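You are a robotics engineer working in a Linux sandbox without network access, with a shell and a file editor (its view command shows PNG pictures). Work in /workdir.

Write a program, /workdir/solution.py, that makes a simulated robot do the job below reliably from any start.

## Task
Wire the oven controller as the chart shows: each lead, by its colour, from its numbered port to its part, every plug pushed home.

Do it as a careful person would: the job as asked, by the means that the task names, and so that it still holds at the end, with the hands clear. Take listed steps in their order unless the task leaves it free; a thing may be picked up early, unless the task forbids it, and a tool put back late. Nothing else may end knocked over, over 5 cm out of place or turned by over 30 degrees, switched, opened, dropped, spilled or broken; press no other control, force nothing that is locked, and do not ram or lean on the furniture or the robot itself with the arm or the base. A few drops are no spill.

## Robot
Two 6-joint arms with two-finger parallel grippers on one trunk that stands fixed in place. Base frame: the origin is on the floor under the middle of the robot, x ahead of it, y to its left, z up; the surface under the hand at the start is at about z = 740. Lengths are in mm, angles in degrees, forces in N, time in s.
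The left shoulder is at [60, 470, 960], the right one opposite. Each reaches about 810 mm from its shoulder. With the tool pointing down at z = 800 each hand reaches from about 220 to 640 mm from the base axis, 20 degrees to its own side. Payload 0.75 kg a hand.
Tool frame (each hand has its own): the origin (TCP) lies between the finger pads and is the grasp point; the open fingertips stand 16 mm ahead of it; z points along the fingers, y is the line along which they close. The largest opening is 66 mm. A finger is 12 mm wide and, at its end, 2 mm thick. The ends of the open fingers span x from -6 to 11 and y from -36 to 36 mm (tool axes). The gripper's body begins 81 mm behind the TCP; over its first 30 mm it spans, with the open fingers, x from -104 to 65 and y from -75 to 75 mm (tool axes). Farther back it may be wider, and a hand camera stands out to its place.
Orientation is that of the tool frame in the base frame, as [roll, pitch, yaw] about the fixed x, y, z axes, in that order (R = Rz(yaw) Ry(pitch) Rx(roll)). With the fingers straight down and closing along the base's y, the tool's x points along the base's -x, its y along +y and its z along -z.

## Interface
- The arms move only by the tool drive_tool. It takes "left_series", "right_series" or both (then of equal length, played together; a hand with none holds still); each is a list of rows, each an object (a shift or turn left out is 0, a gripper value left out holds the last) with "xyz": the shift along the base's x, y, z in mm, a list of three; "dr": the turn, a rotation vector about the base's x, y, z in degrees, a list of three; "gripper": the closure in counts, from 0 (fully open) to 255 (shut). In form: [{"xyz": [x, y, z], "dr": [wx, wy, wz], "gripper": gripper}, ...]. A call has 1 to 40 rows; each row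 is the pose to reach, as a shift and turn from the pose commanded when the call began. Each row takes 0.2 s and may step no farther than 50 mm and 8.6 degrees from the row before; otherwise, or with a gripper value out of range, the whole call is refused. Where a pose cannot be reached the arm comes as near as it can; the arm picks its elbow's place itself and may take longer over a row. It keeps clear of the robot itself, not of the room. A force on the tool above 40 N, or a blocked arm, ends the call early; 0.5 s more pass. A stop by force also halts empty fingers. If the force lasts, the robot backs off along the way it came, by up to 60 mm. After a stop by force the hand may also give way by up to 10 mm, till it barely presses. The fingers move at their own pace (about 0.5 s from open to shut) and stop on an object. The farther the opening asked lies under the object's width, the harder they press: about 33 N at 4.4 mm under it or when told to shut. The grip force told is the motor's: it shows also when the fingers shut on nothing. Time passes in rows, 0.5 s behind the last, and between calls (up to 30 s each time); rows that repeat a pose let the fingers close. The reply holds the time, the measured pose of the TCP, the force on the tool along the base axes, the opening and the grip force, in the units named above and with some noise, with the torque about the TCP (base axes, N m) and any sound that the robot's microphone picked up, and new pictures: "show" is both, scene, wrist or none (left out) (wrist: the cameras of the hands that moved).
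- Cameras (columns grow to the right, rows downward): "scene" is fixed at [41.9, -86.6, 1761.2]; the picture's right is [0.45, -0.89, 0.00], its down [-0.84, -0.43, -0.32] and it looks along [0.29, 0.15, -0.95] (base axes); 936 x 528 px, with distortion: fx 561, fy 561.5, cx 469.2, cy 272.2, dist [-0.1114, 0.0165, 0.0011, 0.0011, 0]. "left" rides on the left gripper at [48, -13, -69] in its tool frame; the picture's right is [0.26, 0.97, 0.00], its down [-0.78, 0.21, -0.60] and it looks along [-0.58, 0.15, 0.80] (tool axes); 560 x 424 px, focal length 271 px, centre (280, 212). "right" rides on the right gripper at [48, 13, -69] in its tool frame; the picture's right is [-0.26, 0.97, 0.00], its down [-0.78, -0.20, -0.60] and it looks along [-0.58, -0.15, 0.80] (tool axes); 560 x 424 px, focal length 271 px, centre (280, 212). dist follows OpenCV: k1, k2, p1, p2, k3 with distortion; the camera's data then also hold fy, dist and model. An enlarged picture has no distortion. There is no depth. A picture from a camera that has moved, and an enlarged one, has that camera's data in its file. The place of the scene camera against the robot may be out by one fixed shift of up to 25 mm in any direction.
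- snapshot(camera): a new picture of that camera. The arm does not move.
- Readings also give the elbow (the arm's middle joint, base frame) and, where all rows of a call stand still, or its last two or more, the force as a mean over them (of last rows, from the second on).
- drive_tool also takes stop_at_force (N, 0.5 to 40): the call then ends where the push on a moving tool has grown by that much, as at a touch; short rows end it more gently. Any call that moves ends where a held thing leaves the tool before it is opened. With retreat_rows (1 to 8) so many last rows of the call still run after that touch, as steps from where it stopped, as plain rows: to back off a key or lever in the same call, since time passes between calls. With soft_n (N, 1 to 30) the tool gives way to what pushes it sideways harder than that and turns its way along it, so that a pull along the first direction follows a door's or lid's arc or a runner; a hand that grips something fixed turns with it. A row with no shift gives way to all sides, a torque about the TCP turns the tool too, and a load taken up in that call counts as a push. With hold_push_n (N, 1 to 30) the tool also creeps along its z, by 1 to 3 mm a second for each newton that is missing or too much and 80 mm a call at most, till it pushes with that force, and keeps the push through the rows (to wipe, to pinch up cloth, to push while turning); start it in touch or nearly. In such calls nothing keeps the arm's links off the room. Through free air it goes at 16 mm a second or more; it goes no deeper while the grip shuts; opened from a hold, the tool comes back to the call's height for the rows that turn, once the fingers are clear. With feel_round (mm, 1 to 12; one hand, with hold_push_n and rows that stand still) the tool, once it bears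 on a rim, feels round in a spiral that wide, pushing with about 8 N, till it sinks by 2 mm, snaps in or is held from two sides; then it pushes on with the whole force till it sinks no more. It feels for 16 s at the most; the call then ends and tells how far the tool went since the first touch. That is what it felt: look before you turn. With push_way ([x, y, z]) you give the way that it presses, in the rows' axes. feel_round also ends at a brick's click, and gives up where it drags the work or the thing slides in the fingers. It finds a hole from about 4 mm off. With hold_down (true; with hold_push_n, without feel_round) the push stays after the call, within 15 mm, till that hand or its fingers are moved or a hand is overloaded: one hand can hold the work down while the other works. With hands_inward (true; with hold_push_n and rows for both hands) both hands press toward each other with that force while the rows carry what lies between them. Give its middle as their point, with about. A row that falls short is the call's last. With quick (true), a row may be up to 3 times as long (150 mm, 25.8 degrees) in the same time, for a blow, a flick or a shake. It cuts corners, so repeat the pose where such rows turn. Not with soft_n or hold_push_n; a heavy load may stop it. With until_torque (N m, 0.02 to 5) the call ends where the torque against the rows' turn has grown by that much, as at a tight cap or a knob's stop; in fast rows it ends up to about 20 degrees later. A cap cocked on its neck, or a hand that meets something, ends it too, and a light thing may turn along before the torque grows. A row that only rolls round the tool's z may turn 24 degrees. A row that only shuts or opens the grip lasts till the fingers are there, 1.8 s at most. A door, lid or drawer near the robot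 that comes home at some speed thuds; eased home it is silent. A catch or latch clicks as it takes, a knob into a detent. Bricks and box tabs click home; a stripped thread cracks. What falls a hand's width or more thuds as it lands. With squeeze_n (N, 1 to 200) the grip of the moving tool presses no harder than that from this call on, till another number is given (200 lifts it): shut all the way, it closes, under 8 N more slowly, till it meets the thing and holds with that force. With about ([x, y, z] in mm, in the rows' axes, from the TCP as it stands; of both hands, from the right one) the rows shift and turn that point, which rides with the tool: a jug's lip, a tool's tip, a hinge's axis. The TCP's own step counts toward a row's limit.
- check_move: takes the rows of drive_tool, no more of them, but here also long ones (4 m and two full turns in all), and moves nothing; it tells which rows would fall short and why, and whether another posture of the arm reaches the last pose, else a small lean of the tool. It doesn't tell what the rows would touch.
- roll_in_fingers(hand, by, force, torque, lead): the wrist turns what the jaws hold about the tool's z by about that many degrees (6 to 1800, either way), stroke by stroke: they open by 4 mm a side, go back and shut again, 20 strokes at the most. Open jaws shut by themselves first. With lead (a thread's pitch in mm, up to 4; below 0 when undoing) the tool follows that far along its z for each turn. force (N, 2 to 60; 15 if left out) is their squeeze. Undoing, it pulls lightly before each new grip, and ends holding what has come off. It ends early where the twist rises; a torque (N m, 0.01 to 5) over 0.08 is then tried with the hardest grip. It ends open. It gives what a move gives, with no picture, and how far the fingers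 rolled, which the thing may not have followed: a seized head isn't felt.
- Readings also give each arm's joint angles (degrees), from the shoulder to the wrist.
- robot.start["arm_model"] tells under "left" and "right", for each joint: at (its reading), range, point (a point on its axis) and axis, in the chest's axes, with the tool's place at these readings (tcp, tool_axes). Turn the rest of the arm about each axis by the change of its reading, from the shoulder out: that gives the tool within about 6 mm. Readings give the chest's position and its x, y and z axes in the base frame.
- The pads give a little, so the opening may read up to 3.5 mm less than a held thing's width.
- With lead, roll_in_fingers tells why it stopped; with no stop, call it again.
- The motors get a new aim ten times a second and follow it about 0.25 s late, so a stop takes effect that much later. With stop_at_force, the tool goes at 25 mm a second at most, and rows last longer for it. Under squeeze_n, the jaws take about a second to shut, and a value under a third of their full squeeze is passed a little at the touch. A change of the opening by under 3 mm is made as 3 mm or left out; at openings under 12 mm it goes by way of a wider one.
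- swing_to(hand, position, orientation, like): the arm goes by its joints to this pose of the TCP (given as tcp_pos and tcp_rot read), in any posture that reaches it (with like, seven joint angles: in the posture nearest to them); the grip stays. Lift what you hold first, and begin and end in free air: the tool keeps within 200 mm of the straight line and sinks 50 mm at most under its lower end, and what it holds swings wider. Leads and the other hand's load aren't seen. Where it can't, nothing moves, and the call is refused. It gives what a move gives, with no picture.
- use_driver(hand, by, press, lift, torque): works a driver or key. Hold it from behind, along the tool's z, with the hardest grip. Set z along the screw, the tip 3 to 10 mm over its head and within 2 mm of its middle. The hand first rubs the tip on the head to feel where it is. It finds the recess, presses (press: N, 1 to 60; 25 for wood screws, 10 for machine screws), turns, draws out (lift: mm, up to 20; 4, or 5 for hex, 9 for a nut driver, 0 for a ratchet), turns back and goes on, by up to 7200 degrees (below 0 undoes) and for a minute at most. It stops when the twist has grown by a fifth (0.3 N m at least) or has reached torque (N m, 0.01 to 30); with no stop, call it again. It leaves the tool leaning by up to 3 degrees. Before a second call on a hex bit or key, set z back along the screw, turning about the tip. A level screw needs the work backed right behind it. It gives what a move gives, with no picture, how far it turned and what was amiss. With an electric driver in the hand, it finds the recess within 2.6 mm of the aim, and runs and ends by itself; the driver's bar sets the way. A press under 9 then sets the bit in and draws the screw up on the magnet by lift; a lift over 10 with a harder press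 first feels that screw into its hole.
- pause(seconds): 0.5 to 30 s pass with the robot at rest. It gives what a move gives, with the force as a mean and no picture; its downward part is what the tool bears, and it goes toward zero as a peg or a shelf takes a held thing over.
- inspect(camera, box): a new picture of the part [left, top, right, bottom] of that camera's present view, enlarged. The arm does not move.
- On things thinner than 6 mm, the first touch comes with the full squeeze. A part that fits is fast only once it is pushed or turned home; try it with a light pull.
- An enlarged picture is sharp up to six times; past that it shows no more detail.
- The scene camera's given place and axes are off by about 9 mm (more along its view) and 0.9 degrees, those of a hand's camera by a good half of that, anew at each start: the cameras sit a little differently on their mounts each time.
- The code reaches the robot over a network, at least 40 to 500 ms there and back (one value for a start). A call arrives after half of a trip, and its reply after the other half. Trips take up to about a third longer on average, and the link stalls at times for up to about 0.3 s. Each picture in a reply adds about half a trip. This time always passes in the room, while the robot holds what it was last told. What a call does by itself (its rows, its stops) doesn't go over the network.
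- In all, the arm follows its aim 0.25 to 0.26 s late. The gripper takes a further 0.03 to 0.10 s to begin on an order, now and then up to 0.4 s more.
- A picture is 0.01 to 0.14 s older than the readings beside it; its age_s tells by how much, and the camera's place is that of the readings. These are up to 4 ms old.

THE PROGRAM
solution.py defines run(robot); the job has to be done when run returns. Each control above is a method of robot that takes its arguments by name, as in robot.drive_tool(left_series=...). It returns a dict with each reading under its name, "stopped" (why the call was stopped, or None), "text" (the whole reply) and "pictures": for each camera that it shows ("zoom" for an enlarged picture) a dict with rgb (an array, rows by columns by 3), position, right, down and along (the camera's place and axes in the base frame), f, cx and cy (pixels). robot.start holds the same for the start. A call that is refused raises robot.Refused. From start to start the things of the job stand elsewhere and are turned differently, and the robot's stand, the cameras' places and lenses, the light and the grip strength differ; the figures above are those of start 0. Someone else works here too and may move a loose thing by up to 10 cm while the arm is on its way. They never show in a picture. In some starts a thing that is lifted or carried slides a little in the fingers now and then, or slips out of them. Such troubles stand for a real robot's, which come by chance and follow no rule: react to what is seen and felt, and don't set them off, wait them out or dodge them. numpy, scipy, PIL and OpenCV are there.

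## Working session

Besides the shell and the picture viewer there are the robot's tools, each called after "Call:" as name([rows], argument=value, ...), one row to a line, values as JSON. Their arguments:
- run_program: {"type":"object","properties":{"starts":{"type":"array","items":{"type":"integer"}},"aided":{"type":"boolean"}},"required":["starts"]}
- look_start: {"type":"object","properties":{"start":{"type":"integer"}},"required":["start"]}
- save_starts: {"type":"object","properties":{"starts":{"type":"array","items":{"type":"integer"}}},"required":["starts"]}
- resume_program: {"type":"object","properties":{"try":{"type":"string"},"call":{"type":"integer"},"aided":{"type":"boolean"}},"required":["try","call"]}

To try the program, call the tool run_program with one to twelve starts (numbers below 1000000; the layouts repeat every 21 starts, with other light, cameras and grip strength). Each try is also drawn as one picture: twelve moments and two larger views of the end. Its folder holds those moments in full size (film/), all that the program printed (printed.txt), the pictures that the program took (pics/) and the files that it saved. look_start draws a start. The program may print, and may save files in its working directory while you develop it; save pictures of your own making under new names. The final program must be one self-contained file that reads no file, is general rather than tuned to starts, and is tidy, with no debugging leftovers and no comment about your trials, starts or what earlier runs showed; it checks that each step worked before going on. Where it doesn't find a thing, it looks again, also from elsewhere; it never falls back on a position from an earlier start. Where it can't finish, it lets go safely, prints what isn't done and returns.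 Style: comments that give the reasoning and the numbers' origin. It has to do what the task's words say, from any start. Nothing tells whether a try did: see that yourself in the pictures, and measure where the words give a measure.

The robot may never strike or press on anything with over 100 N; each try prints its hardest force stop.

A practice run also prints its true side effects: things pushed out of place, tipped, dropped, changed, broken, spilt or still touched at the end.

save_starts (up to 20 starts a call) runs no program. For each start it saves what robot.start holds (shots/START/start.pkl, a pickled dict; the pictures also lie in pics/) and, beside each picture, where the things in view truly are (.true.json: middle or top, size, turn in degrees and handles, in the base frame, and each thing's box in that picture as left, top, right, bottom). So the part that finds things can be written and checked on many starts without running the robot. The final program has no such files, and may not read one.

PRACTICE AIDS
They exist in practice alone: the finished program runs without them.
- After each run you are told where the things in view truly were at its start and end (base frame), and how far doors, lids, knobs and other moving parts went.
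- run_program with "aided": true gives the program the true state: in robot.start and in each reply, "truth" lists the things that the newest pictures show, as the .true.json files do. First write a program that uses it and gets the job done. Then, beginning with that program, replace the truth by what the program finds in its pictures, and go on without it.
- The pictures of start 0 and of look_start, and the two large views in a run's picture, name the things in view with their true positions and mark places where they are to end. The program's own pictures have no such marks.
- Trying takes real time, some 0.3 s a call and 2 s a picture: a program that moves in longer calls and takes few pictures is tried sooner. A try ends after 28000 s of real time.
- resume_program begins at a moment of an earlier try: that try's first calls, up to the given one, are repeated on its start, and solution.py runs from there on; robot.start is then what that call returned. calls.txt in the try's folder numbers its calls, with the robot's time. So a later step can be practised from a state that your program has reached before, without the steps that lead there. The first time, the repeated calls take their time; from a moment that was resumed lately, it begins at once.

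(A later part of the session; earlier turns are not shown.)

View /workdir/tmp/m2.png

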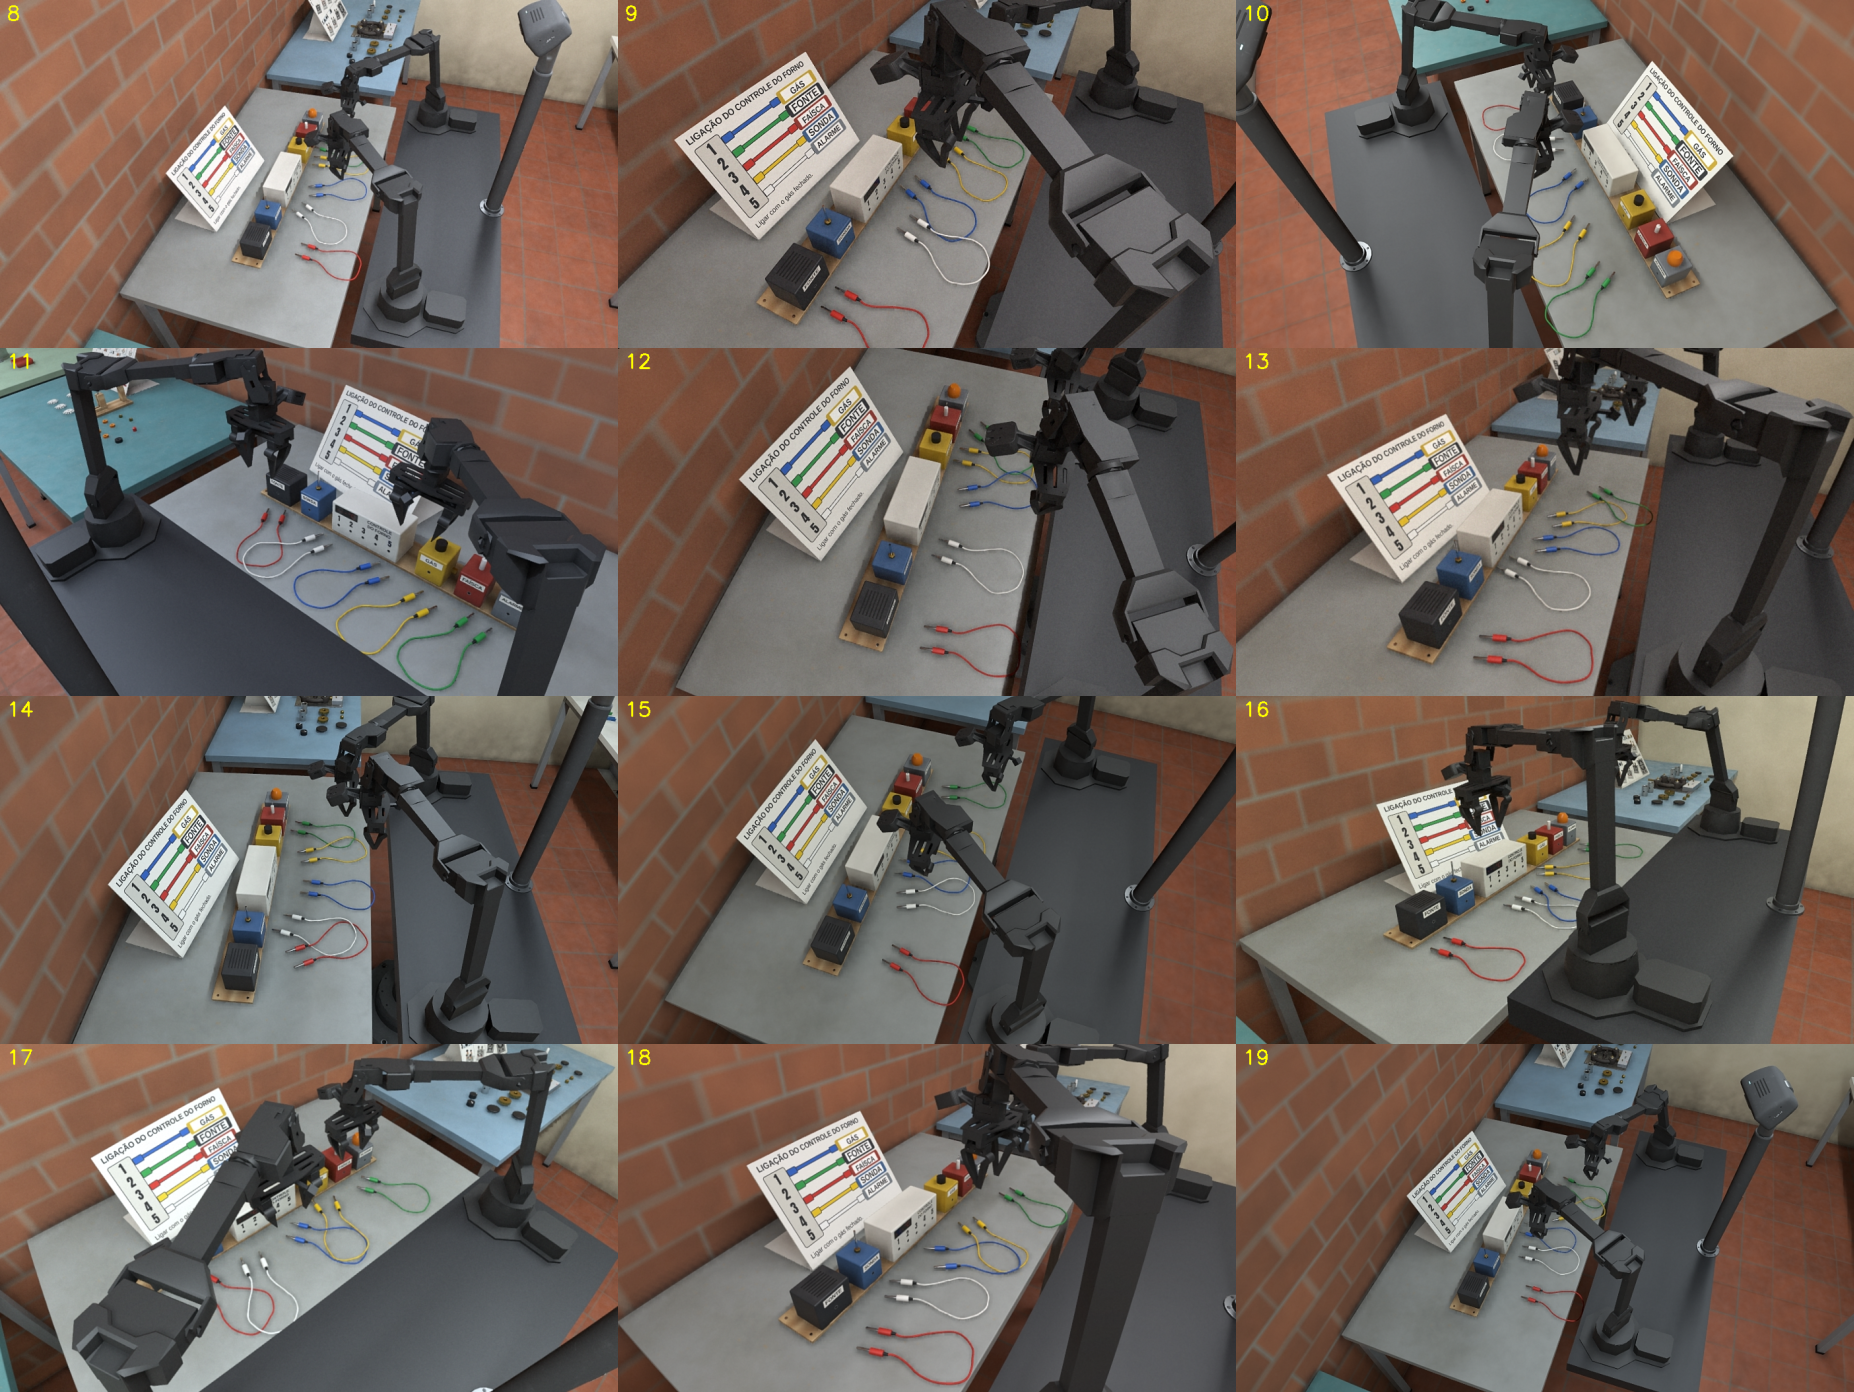

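```bash
cd /workdir; cat > lib0.py <<'EOF'
import numpy as np, cv2, pickle
from scipy.spatial.transform import Rotation as Rot

def rpy(r): return Rot.from_euler('xyz', r, degrees=True).as_matrix()
def tool_R(yaw=0., lean=0.):
    # fingers down, leaning forward by lean, heading yaw
    return Rot.from_euler('z', yaw, degrees=True).as_matrix() @ Rot.from_euler('y', -lean, degrees=True).as_matrix() @ np.diag([-1., 1., -1.])
class Bot:
    def __init__(s, robot):
        s.r = robot; s.last = robot.start; s.log=[]
    def pose(s, h):
        return np.array(s.last[h+'_tcp_pos'], float), rpy(s.last[h+'_tcp_rot'])
    def keep(s, rep, tag=''):
        if 'left_tcp_pos' in rep: s.last = rep
        s.log.append((tag, rep))
        return rep
    def rel(s, h, d=(0,0,0), w=(0,0,0), g=None, step=35., extra=1, **kw):
        d=np.array(d,float); w=np.array(w,float)
        n=int(max(1, np.ceil(np.linalg.norm(d)/step), np.ceil(np.linalg.norm(w)/7)))
        rows=[{'xyz':list(d*min(i,n)/n),'dr':list(w*min(i,n)/n)} for i in range(1,n+1+extra)]
        if g is not None:
            for r in rows: r['gripper']=g
        rep=s.r.drive_tool(**{h+'_series':rows}, **kw)
        s.keep(rep)
        p,R=s.pose(h)
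        print(h,'rel',d.round(1),w.round(1),'->',p,rep[h+'_tcp_rot'],'F',rep[h+'_contact_force'],'op',rep[h+'_opening'],rep[h+'_grasp_force'],rep['stopped'],'t',rep['time_s'])
        return rep
    def to(s, h, p, R=None, **kw):
        p0,R0=s.pose(h)
        w=np.zeros(3) if R is None else Rot.from_matrix(R@R0.T).as_rotvec(degrees=True)
        return s.rel(h, np.array(p)-p0, w, **kw)
    def save(s):
        pickle.dump(s.log, open('log.pkl','wb'))
EOF
cat lib0.py > solution.py; cat >> solution.py <<'EOF'
def run(robot):
    b=Bot(robot)
    print(robot.start.get('truth'))
    b.to('left',[330,330,950],tool_R(0,20))
    b.to('right',[400,-30,860],tool_R(0,20))
    rep=b.to('right',[400,-30,860],tool_R(0,20),show='both')
    print(rep['text'])
    print(rep.keys())
    rep=b.keep(robot.inspect(camera='right',box=[140,106,420,318]))
    print(rep['text']); print({k:v for k,v in rep['pictures']['zoom'].items() if k!='rgb'},rep['pictures']['zoom']['rgb'].shape)
    b.to('right',[400,-200,860],tool_R(0,20),show='wrist')
    b.to('right',[400,-350,860],tool_R(0,20),show='wrist')
    b.to('left',[400,270,860],tool_R(0,20),show='wrist')
    b.to('left',[400,50,860],tool_R(0,20),show='both')
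    b.to('left',[400,50,860],tool_R(0,20),g=200,extra=3,show='wrist')
    rep=b.keep(robot.snapshot(camera='left'))
    print(rep['text'])
    b.save()
EOF
```

```text
(no output)
```

Call:
run_program(starts=[0], aided=true)

```text
start 0: the program ran to its end; ended at 15 s after 10 calls; force stops 0; side effects: none; picture: runs/003_start0/film.png
truly, at the start (base frame, mm): red lead middle [321.0, 249.0, 744.0]; red plug middle [454.0, 271.0, 747.0], turned -90.0 degrees; red plug middle [443.0, 219.0, 747.0], turned -91.0 degrees; white lead middle [277.0, 137.0, 744.0]; white plug middle [406.0, 162.0, 747.0], turned -88.0 degrees; white plug middle [407.0, 108.0, 747.0], turned -93.0 degrees; blue lead middle [330.0, -5.0, 743.0]; blue plug middle [455.0, -54.0, 747.0], turned -118.0 degrees; blue plug middle [423.0, -89.0, 747.0], turned -123.0 degrees; yellow lead middle [301.0, -227.0, 743.0]; yellow plug middle [413.0, -156.0, 747.0], turned -69.0 degrees; yellow plug middle [432.0, -204.0, 747.0], turned -69.0 degrees; green lead middle [283.0, -357.0, 743.0]; green plug middle [382.0, -271.0, 747.0], turned -60.0 degrees; green plug middle [407.0, -316.0, 747.0], turned -60.0 degrees
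truly, at the end (base frame, mm): red lead middle [321.0, 249.0, 744.0]; red plug middle [454.0, 271.0, 747.0], turned -90.0 degrees; red plug middle [443.0, 219.0, 747.0], turned -91.0 degrees; white lead middle [277.0, 137.0, 744.0]; white plug middle [406.0, 162.0, 747.0], turned -88.0 degrees; white plug middle [407.0, 108.0, 747.0], turned -93.0 degrees; blue lead middle [330.0, -5.0, 743.0]; blue plug middle [455.0, -54.0, 747.0], turned -118.0 degrees; blue plug middle [423.0, -89.0, 747.0], turned -123.0 degrees; yellow lead middle [301.0, -227.0, 743.0]; yellow plug middle [413.0, -156.0, 747.0], turned -69.0 degrees; yellow plug middle [432.0, -204.0, 747.0], turned -69.0 degrees; green lead middle [283.0, -357.0, 743.0]; green plug middle [382.0, -271.0, 747.0], turned -60.0 degrees; green plug middle [407.0, -316.0, 747.0], turned -60.0 degrees; wiring chart middle [759.0, -26.0, 873.0], turned -92.0 degrees
2] [-179.8, 19.5, 179.9] F [8.7, -8.5, 1.5] op 66.0 0.1 None t 2.2
right rel [  84.5  129.9 -222.4] [  0.3 -20.5  -0.1] -> [394.6 -34.3 859.6] [-179.5, 19.6, -179.8] F [-9.6, -15.3, 1.2] op 66.0 0.1 None t 4.6
right rel [5.4 4.3 0.4] [ 0.5 -0.4 -0. ] -> [399.1 -29.2 860.4] [179.9, 20.4, 180.0] F [-10.6, -16.2, -0.2] op 66.0 0.1 None t 5.6
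time_s: 5.6
left_tcp_pos: [327.3, 329.2, 950.7]
left_tcp_rot: [-179.9, 19.5, 179.8]
left_contact_force: [8.1, -6.4, 1.0]
left_torque: [0.06, 0.21, 0.09]
left_opening: 66.0
left_grasp_force: 0.0
left_joint angles: [34.9, -16.4, 0.0, 131.1, -14.2, 50.0, 42.4]
left_elbow: [37.8, 486.1, 1264.9]
right_tcp_pos: [399.1, -29.2, 860.4]
right_tcp_rot: [179.9, 20.4, 180.0]
right_contact_force: [-10.6, -16.2, -0.2]
right_torque: [0.11, 0.01, 0.02]
right_opening: 66.0
right_grasp_force: 0.1
right_joint angles: [58.5, 39.3, 0.0, 71.5, -20.0, 59.7, 67.1]
right_elbow: [182.8, -269.1, 1153.9]
right joints allow a turn about the tool's z of: [100.0, -240.0]
chest position: [-0.0, 0.0, 960.1]
chest axes: [[1.0, 0.0, 0.0], [0.0, 1.0, 0.0], [0.0, 0.0, 1.0]]
dict_keys(['stopped', 'text', 'time_s', 'left_tcp_pos', 'left_tcp_rot', 'left_contact_force', 'left_torque', 'left_opening', 'left_grasp_force', 'left_joint angles', 'left_elbow', 'right_tcp_pos', 'right_tcp_rot', 'right_contact_force', 'right_torque', 'right_opening', 'right_grasp_force', 'right_joint angles', 'right_elbow', "right joints allow a turn about the tool's z of", 'chest position', 'chest axes', 'truth', 'pictures'])
2.00 times; it has an f, cx and cy of its own
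{'position': array([328.9, -15.5, 908.3]), 'right': array([0.2384, 0.9669, 0.0912]), 'down': array([ 0.5203, -0.2065,  0.8286]), 'along': array([ 0.82  , -0.15  , -0.5524]), 'f': 541.9, 'cx': 280.0, 'cy': 212.0, 'age_s': 0.098} (424, 560, 3)
right rel [   0.9 -170.8   -0.4] [-0.1  0.4 -0. ] -> [ 399.7 -199.2  852.7] [-179.9, 19.1, 179.9] F [10.6, 11.7, -3.8] op 66.0 0.1 None t 7.6
right rel [   0.3 -150.8    7.3] [ 0.1 -0.9  0.1] -> [ 402.7 -347.5  864.5] [179.6, 20.0, -180.0] F [10.6, 5.4, -3.9] op 66.0 0.1 None t 9.4
left rel [ 73.  -59.5 -90.6] [ 0.1 -0.5  0.1] -> [397.7 274.5 862.6] [-179.8, 20.3, -180.0] F [-8.3, 7.0, 1.9] op 66.0 0.1 None t 11.0
left rel [   2.3 -224.5   -2.6] [0.2 0.3 0.1] -> [403.8  51.2 857.4] [179.6, 20.3, 179.6] F [-8.8, 16.0, 0.1] op 66.0 0.0 None t 13.2
left rel [-3.8 -1.2  2.6] [-0.4  0.3  0.3] -> [400.6  49.  857. ] [-180.0, 19.8, -179.8] F [-5.0, 9.8, -1.3] op 13.8 0.1 None t 14.8
taken
```

```bash
cd /workdir; ls -R runs/003_start0 | head -60; cat runs/003_start0/calls.txt | cut -c1-200; cat > mont.py <<'EOF'
import sys,cv2,numpy as np,os
# usage: mont.py out cols scale files...
out,cols,sc=sys.argv[1],int(sys.argv[2]),float(sys.argv[3]); fs=sys.argv[4:]
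ims=[]
for f in fs:
    im=cv2.imread(f); im=cv2.resize(im,None,fx=sc,fy=sc,interpolation=cv2.INTER_CUBIC if sc>1 else cv2.INTER_AREA)
    cv2.putText(im,os.path.basename(f)[:-4],(5,15),0,.5,(0,255,255),1); ims.append(im)
H=max(i.shape[0] for i in ims);W=max(i.shape[1] for i in ims)
rows=(len(ims)+cols-1)//cols
M=np.zeros((rows*H,cols*W,3),np.uint8)
for k,i in enumerate(ims): M[k//cols*H:k//cols*H+i.shape[0],k%cols*W:k%cols*W+i.shape[1]]=i
cv2.imwrite(out,M)
EOF
python3 mont.py tmp/a.png 3 1 $(ls runs/003_start0/pics/*.png | grep -v scene | grep -v 000_)
```

```text
runs/003_start0:
calls.txt
film
film.png
log.pkl
pics
printed.txt
solution.py

runs/003_start0/film:
00_0s.png
01_0s.png
02_6s.png
03_6s.png
04_6s.png
05_11s.png
06_11s.png
07_13s.png
08_13s.png
09_13s.png
10_15s.png
11_15s.png

runs/003_start0/pics:
000_left.json
000_left.png
000_right.json
000_right.png
000_scene.json
000_scene.png
003_right.json
003_right.png
003_scene.json
003_scene.png
004_zoom.json
004_zoom.png
005_right.json
005_right.png
006_right.json
006_right.png
007_left.json
007_left.png
009_left.json
009_left.png
009_scene.json
009_scene.png
010_left.json
010_left.png
011_left.json
011_left.png
1 2.2 s drive_tool
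2 4.6 s drive_tool
3 5.6 s drive_tool
4 5.8 s inspect
5 7.6 s drive_tool
6 9.4 s drive_tool
7 11.0 s drive_tool
8 13.2 s drive_tool
9 14.8 s drive_tool
10 14.9 s snapshot
```

View /workdir/tmp/a.png

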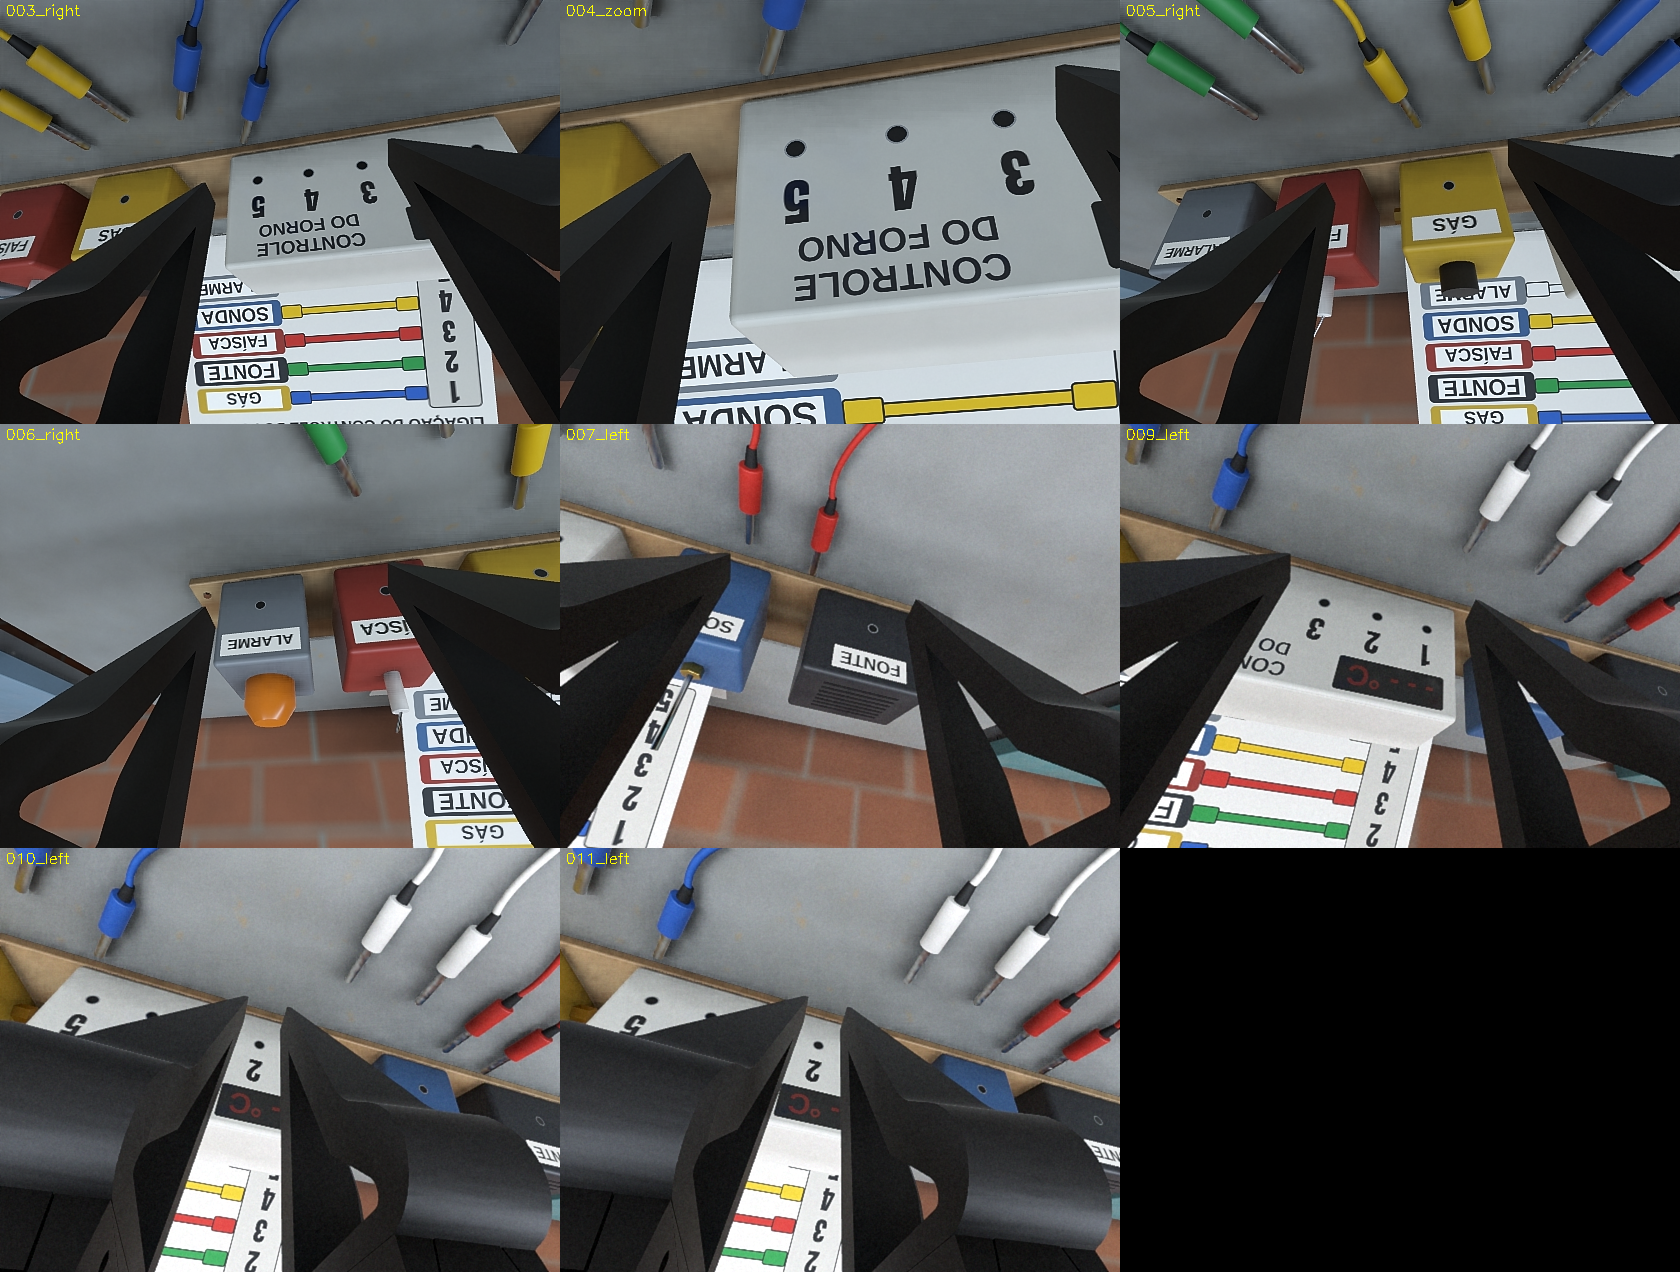

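```bash
cd /workdir; cat > tmp/e1.py <<'EOF'
import pickle,numpy as np,cv2
log=pickle.load(open('runs/003_start0/log.pkl','rb'))
print(log[2][1]['truth'] if not isinstance(log[2][1]['truth'],dict) else {k:(v[:3] if isinstance(v,list) else v) for k,v in log[2][1]['truth'].items()})
EOF
python3 tmp/e1.py | cut -c1-1500; head -c 600 runs/003_start0/printed.txt
```

```text
[{'name': 'red lead', 'centre': [321.0, 249.0, 744.0], 'corners': [[255.0, 212.0, 742.0], [411.0, 220.0, 747.0], [422.0, 271.0, 747.0], [266.0, 298.0, 742.0]], 'top_z': 747.0}, {'name': 'red plug', 'centre': [454.0, 271.0, 747.0], 'size': [14.0, 14.0, 68.0], 'yaw': -90.0, 'tilt': 90, 'foot_top_z': [740.0, 754.0]}, {'name': 'red plug', 'centre': [443.0, 219.0, 747.0], 'size': [14.0, 14.0, 68.0], 'yaw': -91.0, 'tilt': 90, 'foot_top_z': [739.0, 755.0]}, {'name': 'white lead', 'centre': [277.0, 137.0, 744.0], 'corners': [[206.0, 164.0, 745.0], [239.0, 79.0, 742.0], [375.0, 110.0, 747.0], [374.0, 161.0, 747.0]], 'top_z': 748.0}, {'name': 'white plug', 'centre': [406.0, 162.0, 747.0], 'size': [14.0, 14.0, 68.0], 'yaw': -88.0, 'tilt': 90, 'foot_top_z': [739.0, 755.0]}, {'name': 'white plug', 'centre': [407.0, 108.0, 747.0], 'size': [14.0, 14.0, 68.0], 'yaw': -93.0, 'tilt': 90, 'foot_top_z': [740.0, 754.0]}, {'name': 'blue lead', 'centre': [330.0, -5.0, 743.0], 'corners': [[256.0, 6.0, 742.0], [396.0, -71.0, 747.0], [426.0, -39.0, 747.0], [312.0, 65.0, 742.0]], 'top_z': 747.0}, {'name': 'blue plug', 'centre': [455.0, -54.0, 747.0], 'size': [14.0, 14.0, 68.0], 'yaw': -118.0, 'tilt': 90, 'foot_top_z': [740.0, 754.0]}, {'name': 'blue plug', 'centre': [423.0, -89.0, 747.0], 'size': [14.0, 14.0, 68.0], 'yaw': -123.0, 'tilt': 90, 'foot_top_z': [740.0, 754.0]}, {'name': 'yellow lead', 'centre': [301.0, -227.0, 743.0], 'corners':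 [[225.0, -218.0, 742.0], [283.0, -297.0, 742.0], [402.0, -216.
[{'name': 'red lead', 'centre': [321.0, 249.0, 744.0], 'corners': [[255.0, 212.0, 742.0], [411.0, 220.0, 747.0], [422.0, 271.0, 747.0], [266.0, 298.0, 742.0]], 'top_z': 747.0}, {'name': 'red plug', 'centre': [454.0, 271.0, 747.0], 'size': [14.0, 14.0, 68.0], 'yaw': -90.0, 'tilt': 90, 'foot_top_z': [740.0, 754.0]}, {'name': 'red plug', 'centre': [443.0, 219.0, 747.0], 'size': [14.0, 14.0, 68.0], 'yaw': -91.0, 'tilt': 90, 'foot_top_z': [739.0, 755.0]}, {'name': 'white lead', 'centre': [277.0, 137.0, 744.0], 'corners': [[206.0, 164.0, 745.0], [239.0, 79.0, 742.0], [375.0, 110.0, 747.0], [374.0, 1
```

View /workdir/runs/003_start0/film/11_15s.png

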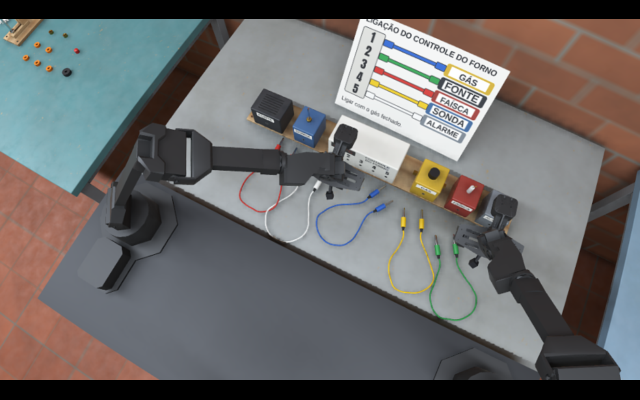

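```bash
cd /workdir; cat lib0.py > solution.py; cat >> solution.py <<'EOF'
def tiles(b, cam, boxes):
    for bx in boxes:
        b.keep(b.r.inspect(camera=cam, box=bx), cam)
def run(robot):
    b=Bot(robot)
    b.keep(robot.start,'start')
    pl=[t for t in robot.start['truth'] if 'plug' in t['name']]
    yc=np.mean([t['centre'][1] for t in pl])
    b.to('left',[250,600,1000],tool_R(0,0)); b.to('right',[250,-600,1000],tool_R(0,0))
    rep=b.keep(robot.snapshot(camera='scene'),'scene')
    p=rep['pictures']['scene']
    for y in (-270,-90,90,270):
        d=np.array([500,yc+y,770])-p['position']
        u=p['cx']+p['f']*(d@p['right'])/(d@p['along']); v=p['cy']+p['f']*(d@p['down'])/(d@p['along'])
        w=p['f']*230/(d@p['along'])
        tiles(b,'scene',[[int(max(0,u-w)),int(max(0,v-w*.6)),int(min(936,u+w)),int(min(528,v+w*.6))]])
    for h,s in (('right',-1),('left',1)):
        for (x,y,z,yaw,lean) in [(330,300,900,0,0),(380,270,830,0,20),(330,130,900,0,10),(380,140,820,0,25),(350,0,900,0,10),(390,10,820,0,25),(380,60,830,-30*s,25)]:
            b.to(h,[x,yc+s*y,z],tool_R(yaw,lean))
            b.to(h,[x,yc+s*y,z],tool_R(yaw,lean),show='wrist')
            if z<850: tiles(b,h,[[140,50,420,262]])
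        b.to(h,[250,s*600,1000],tool_R(0,0))
    b.save()
EOF
```

```text
(no output)
```

Call:
run_program(starts=[0,11,16], aided=true)

```text
start 0: the program ran to its end; ended at 56 s after 45 calls; force stops 0; side effects: none; picture: runs/004_start0/film.png
truly, at the start (base frame, mm): red lead middle [321.0, 249.0, 744.0]; red plug middle [454.0, 271.0, 747.0], turned -90.0 degrees; red plug middle [443.0, 219.0, 747.0], turned -91.0 degrees; white lead middle [277.0, 137.0, 744.0]; white plug middle [406.0, 162.0, 747.0], turned -88.0 degrees; white plug middle [407.0, 108.0, 747.0], turned -93.0 degrees; blue lead middle [330.0, -5.0, 743.0]; blue plug middle [455.0, -54.0, 747.0], turned -118.0 degrees; blue plug middle [423.0, -89.0, 747.0], turned -123.0 degrees; yellow lead middle [301.0, -227.0, 743.0]; yellow plug middle [413.0, -156.0, 747.0], turned -69.0 degrees; yellow plug middle [432.0, -204.0, 747.0], turned -69.0 degrees; green lead middle [283.0, -357.0, 743.0]; green plug middle [382.0, -271.0, 747.0], turned -60.0 degrees; green plug middle [407.0, -316.0, 747.0], turned -60.0 degrees
truly, at the end (base frame, mm): red lead middle [321.0, 249.0, 744.0]; red plug middle [454.0, 271.0, 747.0], turned -90.0 degrees; red plug middle [443.0, 219.0, 747.0], turned -91.0 degrees; white lead middle [277.0, 137.0, 744.0]; white plug middle [406.0, 162.0, 747.0], turned -88.0 degrees; white plug middle [407.0, 108.0, 747.0], turned -93.0 degrees; blue lead middle [330.0, -5.0, 743.0]; blue plug middle [455.0, -54.0, 747.0], turned -118.0 degrees; blue plug middle [423.0, -89.0, 747.0], turned -123.0 degrees; yellow lead middle [301.0, -227.0, 743.0]; yellow plug middle [413.0, -156.0, 747.0], turned -69.0 degrees; yellow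 plug middle [432.0, -204.0, 747.0], turned -69.0 degrees; green lead middle [283.0, -357.0, 743.0]; green plug middle [382.0, -271.0, 747.0], turned -60.0 degrees; green plug middle [407.0, -316.0, 747.0], turned -60.0 degrees
8.5] [-179.9, 25.3, -179.7] F [-1.3, -3.8, 3.2] op 66.0 0.1 None t 24.5
right rel [-10.6 -49.3  11.5] [ 0.   0.3 29.7] -> [377.1 -95.3 814. ] [-179.1, 23.1, -149.5] F [8.4, 12.4, -5.2] op 66.0 0.0 None t 26.4
right rel [ 2.9  2.3 16. ] [ 1.7 -1.2 -0.1] -> [380.3 -92.4 829.1] [180.0, 24.8, -149.7] F [8.0, 12.7, -4.9] op 66.0 0.1 None t 27.4
right rel [-130.3 -507.6  170.9] [ -6.6  24.2 -29.8] -> [ 251.6 -594.4 1018.2] [178.9, 2.0, 179.3] F [-7.2, 5.6, -7.5] op 66.0 0.1 None t 31.6
left rel [  81.3 -333.1 -103.8] [ 1.1  0.2 -0.3] -> [326.2 269.6 899.5] [179.7, -0.4, 179.7] F [-8.7, 7.9, 0.1] op 66.0 0.0 None t 34.6
left rel [ 3.8 -2.6  0.5] [-0.3 -0.4  0.3] -> [330.4 267.8 900.4] [179.6, 0.2, 179.8] F [-9.5, 7.2, 0.2] op 66.0 0.0 None t 35.5
left rel [ 49.6 -30.8 -70.4] [ -0.4 -19.8   0.1] -> [384.3 232.2 834.1] [-179.5, 20.4, -179.8] F [2.8, -1.9, 6.2] op 66.0 0.0 None t 37.0
left rel [-4.3  4.8 -4.1] [ 0.5  0.4 -0. ] -> [379.2 237.  828.3] [-180.0, 20.2, 179.9] F [2.6, -2.8, 3.1] op 66.0 0.1 None t 38.0
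left rel [ -49.2 -140.    71.7] [ 0.  10.2  0.1] -> [328.2 102.2 897.3] [179.4, 9.8, 179.8] F [-8.4, 13.1, -1.2] op 66.0 0.0 None t 39.9
left rel [ 1.8 -5.2  2.7] [-0.6 -0.2  0.1] -> [329.8  97.1 899.9] [179.8, 10.0, 179.9] F [-7.1, 13.2, -1.5] op 66.0 0.1 None t 40.9
left rel [ 50.2   9.9 -79.9] [ -0.2 -15.    0. ] -> [381.7 100.9 824.6] [-179.1, 25.1, 180.0] F [0.9, -3.4, 5.8] op 66.0 0.1 None t 42.3
left rel [-1.7  6.1 -4.6] [0.8 0.1 0.4] -> [380.2 106.4 819.9] [-180.0, 25.2, -180.0] F [2.1, -3.2, 4.8] op 66.0 0.1 None t 43.3
left rel [ -30.2 -139.4   80.1] [ 0.  15.2 -0. ] -> [351.3 -27.2 892.5] [179.1, 9.5, -179.7] F [-11.1, 24.7, -2.7] op 66.0 0.1 None t 45.2
left rel [-1.3 -5.8  7.5] [-0.9 -0.5 -0.5] -> [350.3 -32.2 899.1] [179.8, 9.9, -179.8] F [-11.4, 23.9, -3.1] op 66.0 0.0 None t 46.2
left rel [ 39.7   9.2 -79.1] [ -0.2 -15.1  -0.3] -> [390.5 -26.2 826.1] [-179.3, 24.9, 179.9] F [2.7, -4.8, 5.0] op 66.0 0.2 None t 47.6
left rel [-0.5  3.2 -6.1] [ 0.6 -0.1  0.4] -> [388.9 -23.8 818.7] [179.8, 25.4, 179.6] F [3.9, -5.6, 3.8] op 66.0 0.1 None t 48.6
left rel [-8.9 50.8 11.3] [ -0.1   0.4 -29.7] -> [375.6  32.8 809.1] [179.2, 23.1, 150.0] F [8.2, -15.5, -5.3] op 66.0 0.0 None t 50.5
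left rel [ 4.4 -5.8 20.9] [-1.6 -1.3 -0.3] -> [377.9  30.5 826.8] [179.7, 24.3, 149.5] F [0.3, 0.6, -7.0] op 66.0 0.0 None t 51.5
left rel [-127.9  569.5  173.2] [ 6.2 23.8 30. ] -> [ 254.2  590.1 1024.2] [-178.1, 2.5, -179.3] F [-6.3, -5.3, -7.1] op 66.0 0.0 None t 56.1

start 11: the program ran to its end; ended at 60 s after 45 calls; force stops 0; side effects: none; picture: runs/004_start11/film.png
truly, at the start (base frame, mm): red lead middle [323.0, 230.0, 743.0]; red plug middle [423.0, 314.0, 747.0], turned -62.0 degrees; red plug middle [449.0, 269.0, 747.0], turned -62.0 degrees; white lead middle [312.0, 176.0, 745.0]; white plug middle [440.0, 145.0, 747.0], turned -114.0 degrees; white plug middle [421.0, 99.0, 747.0], turned -110.0 degrees; blue lead middle [324.0, 9.0, 743.0]; blue plug middle [447.0, -34.0, 747.0], turned -121.0 degrees; blue plug middle [421.0, -78.0, 747.0], turned -121.0 degrees; yellow lead middle [301.0, -144.0, 743.0]; yellow plug middle [430.0, -172.0, 747.0], turned -113.0 degrees; yellow plug middle [410.0, -219.0, 747.0], turned -113.0 degrees; green lead middle [314.0, -292.0, 743.0]; green plug middle [444.0, -301.0, 747.0], turned -105.0 degrees; green plug middle [431.0, -351.0, 747.0], turned -105.0 degrees
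truly, at the end (base frame, mm): red lead middle [323.0, 230.0, 743.0]; red plug middle [423.0, 314.0, 747.0], turned -62.0 degrees; red plug middle [449.0, 269.0, 747.0], turned -62.0 degrees; white lead middle [312.0, 176.0, 745.0]; white plug middle [440.0, 145.0, 747.0], turned -114.0 degrees; white plug middle [421.0, 99.0, 747.0], turned -110.0 degrees; blue lead middle [324.0, 9.0, 743.0]; blue plug middle [447.0, -34.0, 747.0], turned -121.0 degrees; blue plug middle [421.0, -78.0, 747.0], turned -121.0 degrees; yellow lead middle [301.0, -144.0, 743.0]; yellow plug middle [430.0, -172.0, 747.0], turned -113.0 degrees; yellow plug middle [410.0, -219.0, 747.0], turned -113.0 degrees; green lead middle [314.0, -292.0, 743.0]; green plug middle [444.0, -301.0, 747.0], turned -105.0 degrees; green plug middle [431.0, -351.0, 747.0], turned -105.0 degrees
79.9, 25.3, -180.0] F [-0.6, -1.6, 3.1] op 65.9 0.0 None t 26.4
right rel [-10.8 -51.   11. ] [-0.2  0.3 30. ] -> [376.5 -95.  814.3] [-179.1, 23.3, -149.8] F [8.1, 12.0, -4.7] op 65.9 0.1 None t 28.5
right rel [ 3.5  2.2 15.7] [ 1.6 -1.1  0.2] -> [379.4 -92.1 829.4] [-179.9, 24.8, -149.6] F [6.0, 10.2, -5.7] op 65.9 0.1 None t 29.6
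right rel [-129.4 -507.9  170.6] [ -6.5  24.2 -29.9] -> [ 250.4 -594.1 1014. ] [178.7, 1.9, 179.3] F [-6.2, 6.7, -7.3] op 65.9 0.1 None t 33.9
left rel [  84.1 -332.5 -106.2] [ 1.2  0.3 -0.1] -> [328.4 271.6 896.3] [179.3, -0.5, -179.9] F [-8.7, 7.5, 0.3] op 65.9 0.0 None t 36.9
left rel [ 1.6 -4.4  3.7] [-0.7 -0.5 -0.1] -> [332.1 266.6 900.5] [179.9, 0.1, 179.8] F [-8.3, 6.2, -0.2] op 65.9 0.0 None t 38.0
left rel [ 47.9 -29.4 -70.5] [ -0.1 -19.9   0.2] -> [383.1 236.2 832.1] [-179.8, 20.4, -179.9] F [0.2, -0.2, 5.5] op 65.9 0.2 None t 39.5
left rel [-3.1  1.  -2.1] [ 0.2  0.4 -0. ] -> [380.8 235.4 830.5] [-179.8, 20.3, -179.8] F [1.8, -2.1, 4.3] op 65.9 0.0 None t 40.5
left rel [ -50.8 -138.2   69.5] [ 0.2 10.3 -0.1] -> [328.4 100.2 896.4] [179.5, 9.6, 179.6] F [-7.6, 13.1, -1.7] op 65.9 0.1 None t 42.7
left rel [ 1.6 -3.   3.6] [-0.5 -0.4  0.3] -> [328.9  97.5 899.1] [179.8, 9.8, -179.9] F [-6.1, 11.7, -1.2] op 65.9 0.0 None t 43.7
left rel [ 51.1   9.7 -79.1] [ -0.2 -15.2  -0.2] -> [379.8 104.1 824. ] [-179.3, 25.1, -180.0] F [0.7, -3.2, 5.5] op 65.9 0.1 None t 45.3
left rel [ 0.2  3.1 -4. ] [0.6 0.1 0.3] -> [380.4 107.1 819.6] [-180.0, 25.2, 179.6] F [1.1, -2.7, 5.4] op 65.9 0.1 None t 46.3
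left rel [ -30.4 -139.9   80.4] [ 0.1 15.2  0.4] -> [350.8 -30.2 895.2] [179.2, 10.1, -179.6] F [-12.0, 25.3, -3.1] op 65.9 0.1 None t 48.4
left rel [-0.8 -2.6  4.8] [-0.8  0.1 -0.5] -> [349.5 -33.  897.7] [179.8, 9.7, -179.8] F [4.0, -9.0, 3.9] op 65.9 0.0 None t 49.5
left rel [ 40.5  10.2 -77.7] [ -0.2 -15.3  -0.3] -> [389.2 -23.9 824.7] [-179.5, 24.8, 179.7] F [2.0, -4.1, 4.2] op 65.9 0.0 None t 51.0
left rel [ 0.8  1.1 -4.7] [ 0.5 -0.2  0.5] -> [390.2 -21.8 820. ] [-179.9, 25.1, 179.9] F [-0.1, 0.5, 3.4] op 65.9 0.0 None t 52.0
left rel [-10.2  49.   10. ] [  0.1   0.1 -29.9] -> [376.1  29.4 809.9] [178.8, 23.3, 149.5] F [8.3, -15.8, -5.1] op 65.9 0.0 None t 54.2
left rel [ 3.9 -2.2 20.1] [-1.8 -0.9  0. ] -> [380.1  27.2 827.7] [-179.9, 24.6, 149.9] F [2.9, -6.1, -6.7] op 65.9 0.1 None t 55.2
left rel [-130.1  572.8  172.3] [ 6.6 24.  29.7] -> [ 253.9  593.4 1025.2] [-178.6, 2.2, -179.4] F [-6.8, -5.0, -6.5] op 65.9 0.1 None t 60.0

start 16: the program ran to its end; ended at 57 s after 45 calls; force stops 0; side effects: none; picture: runs/004_start16/film.png
truly, at the start (base frame, mm): red lead middle [346.0, 442.0, 743.0]; red plug middle [470.0, 483.0, 747.0], turned -83.0 degrees; red plug middle [477.0, 432.0, 747.0], turned -83.0 degrees; white lead middle [321.0, 181.0, 744.0]; white plug middle [450.0, 218.0, 747.0], turned -82.0 degrees; white plug middle [451.0, 165.0, 747.0], turned -87.0 degrees; blue lead middle [325.0, 134.0, 744.0]; blue plug middle [454.0, 96.0, 747.0], turned -114.0 degrees; blue plug middle [425.0, 61.0, 747.0], turned -113.0 degrees; yellow lead middle [395.0, -104.0, 743.0]; yellow plug middle [488.0, -9.0, 747.0], turned -56.0 degrees; yellow plug middle [516.0, -52.0, 747.0], turned -55.0 degrees; green lead middle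 [362.0, -327.0, 743.0]; green plug middle [471.0, -256.0, 747.0], turned -69.0 degrees; green plug middle [490.0, -304.0, 747.0], turned -69.0 degrees
truly, at the end (base frame, mm): red lead middle [346.0, 442.0, 743.0]; red plug middle [470.0, 483.0, 747.0], turned -83.0 degrees; red plug middle [477.0, 432.0, 747.0], turned -83.0 degrees; white lead middle [321.0, 181.0, 744.0]; white plug middle [450.0, 218.0, 747.0], turned -82.0 degrees; white plug middle [451.0, 165.0, 747.0], turned -87.0 degrees; blue lead middle [325.0, 134.0, 744.0]; blue plug middle [454.0, 96.0, 747.0], turned -114.0 degrees; blue plug middle [425.0, 61.0, 747.0], turned -113.0 degrees; yellow lead middle [395.0, -104.0, 743.0]; yellow plug middle [488.0, -9.0, 747.0], turned -56.0 degrees; yellow plug middle [516.0, -52.0, 747.0], turned -55.0 degrees; green lead middle [362.0, -327.0, 743.0]; green plug middle [471.0, -256.0, 747.0], turned -69.0 degrees; green plug middle [490.0, -304.0, 747.0], turned -69.0 degrees
.2] [-180.0, 25.1, -179.7] F [4.5, 11.2, 2.7] op 66.0 0.0 None t 25.2
right rel [ -9.4 -50.7  11.8] [-0.   0.1 29.7] -> [376.3  20.7 813.9] [-179.7, 23.1, -150.3] F [9.1, 18.6, -4.5] op 66.0 0.0 None t 27.3
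right rel [ 3.7  2.7 16.1] [ 1.2 -1.5  0.4] -> [379.9  23.8 828.7] [-180.0, 24.9, -149.8] F [8.4, 16.4, -4.1] op 66.0 0.2 None t 28.3
right rel [-129.9 -623.8  171.3] [ -6.6  24.3 -29.7] -> [ 252.9 -594.6 1023.4] [178.6, 2.1, 179.2] F [-7.1, 5.4, -6.7] op 66.0 0.1 None t 33.1
left rel [  80.7 -218.   -99.9] [ 0.9 -0.1 -0.2] -> [324.2 384.  902.2] [179.2, 0.2, 179.6] F [-11.3, 4.6, -0.1] op 66.0 0.1 None t 35.5
left rel [ 5.8 -0.6 -2.2] [-0.8  0.2  0.4] -> [330.6 382.1 900.5] [179.8, -0.1, -180.0] F [-8.8, 1.4, -0.2] op 66.0 0.0 None t 36.5
left rel [ 49.4 -28.7 -70.5] [ -0.2 -20.1  -0. ] -> [388.1 354.6 834.2] [-179.6, 20.8, -179.6] F [2.4, 0.2, 6.2] op 66.0 0.0 None t 38.0
left rel [-8.1 -1.2 -4.2] [ 0.4  0.8 -0.3] -> [380.9 354.2 829.5] [179.9, 20.5, 179.8] F [2.4, -0.7, 6.0] op 66.0 0.1 None t 39.0
left rel [ -50.9 -140.8   70.5] [-0.1 10.5  0.2] -> [325.6 218.1 896.1] [179.6, 9.2, 179.9] F [-7.6, 9.4, -1.4] op 66.0 0.1 None t 41.0
left rel [ 4.4 -4.7  3.9] [-0.4 -0.8  0. ] -> [329.4 211.3 899.3] [-179.9, 9.8, -180.0] F [-8.8, 9.8, -0.8] op 66.0 0.0 None t 42.0
left rel [ 50.6  12.1 -79.3] [  0.1 -15.2   0. ] -> [380.4 218.3 825.7] [-179.7, 25.7, 179.9] F [0.6, -3.0, 6.2] op 66.0 0.1 None t 43.5
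left rel [-0.4  5.1 -5.7] [0.3 0.7 0.2] -> [380.  221.8 819.1] [-179.9, 25.0, 180.0] F [-0.5, -1.5, 4.1] op 66.0 0.1 None t 44.5
left rel [ -30.  -138.4   80.9] [ 0.1 15.   0. ] -> [350.   88.5 894.1] [179.3, 9.4, -179.8] F [-9.2, 13.9, -1.3] op 66.0 0.1 None t 46.5
left rel [ 0.  -5.1  5.9] [-0.7 -0.6 -0.3] -> [348.4  83.8 897.3] [179.4, 9.8, 179.8] F [-6.8, 12.1, -1.4] op 66.0 0.1 None t 47.5
left rel [ 41.6   9.6 -77.3] [ -0.6 -15.2   0. ] -> [393.8  88.2 831. ] [-178.7, 25.6, -179.8] F [2.6, -3.9, 4.3] op 66.0 0.1 None t 49.0
left rel [ -3.8   5.2 -11. ] [1.2 0.6 0.4] -> [389.8  93.8 818.2] [-179.8, 24.9, 179.8] F [1.7, -3.7, 5.1] op 66.0 0.1 None t 50.0
left rel [-9.8 49.6 11.8] [  0.2  -0.1 -29.7] -> [377.1 146.8 812.5] [179.1, 23.4, 149.7] F [8.3, -11.4, -6.1] op 66.0 0.1 None t 52.0
left rel [ 2.9 -3.4 17.5] [-1.5 -1.  -0.1] -> [379.4 146.1 828.6] [180.0, 24.4, 150.0] F [5.3, -7.3, -6.9] op 66.0 0.1 None t 53.0
left rel [-129.4  453.9  171.4] [ 6.4 23.8 29.5] -> [ 251.5  591.4 1011.8] [-178.8, 2.1, -179.5] F [-7.6, -5.9, -6.0] op 66.0 0.1 None t 57.0
```

```bash
cd /workdir; ls runs runs/004_start11/pics | tr '\n' ' '; ls -la runs/004_start*/log.pkl; python3 mont.py tmp/a.png 2 1 $(ls runs/004_start11/pics/*zoom.png | head -4)
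```

```text
runs: 002_start1 003_start0 004_start0 004_start11 004_start16  runs/004_start11/pics: 000_left.json 000_left.png 000_right.json 000_right.png 000_scene.json 000_scene.png 004_scene.json 004_scene.png 005_zoom.json 005_zoom.png 006_zoom.json 006_zoom.png 007_zoom.json 007_zoom.png 008_zoom.json 008_zoom.png 010_right.json 010_right.png 013_right.json 013_right.png 014_zoom.json 014_zoom.png 016_right.json 016_right.png 019_right.json 019_right.png 020_zoom.json 020_zoom.png 022_right.json 022_right.png 025_right.json 025_right.png 026_zoom.json 026_zoom.png 028_right.json 028_right.png 029_zoom.json 029_zoom.png 033_left.json 033_left.png 036_left.json 036_left.png 037_zoom.json 037_zoom.png 039_left.json 039_left.png 042_left.json 042_left.png 043_zoom.json 043_zoom.png 045_left.json 045_left.png 048_left.json 048_left.png 049_zoom.json 049_zoom.png 051_left.json 051_left.png 052_zoom.json 052_zoom.png -rw-r--r-- 1 agent agent 26160659 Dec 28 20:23 runs/004_start0/log.pkl
-rw-r--r-- 1 agent agent 26153804 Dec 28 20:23 runs/004_start11/log.pkl
-rw-r--r-- 1 agent agent 26160457 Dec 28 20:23 runs/004_start16/log.pkl
```

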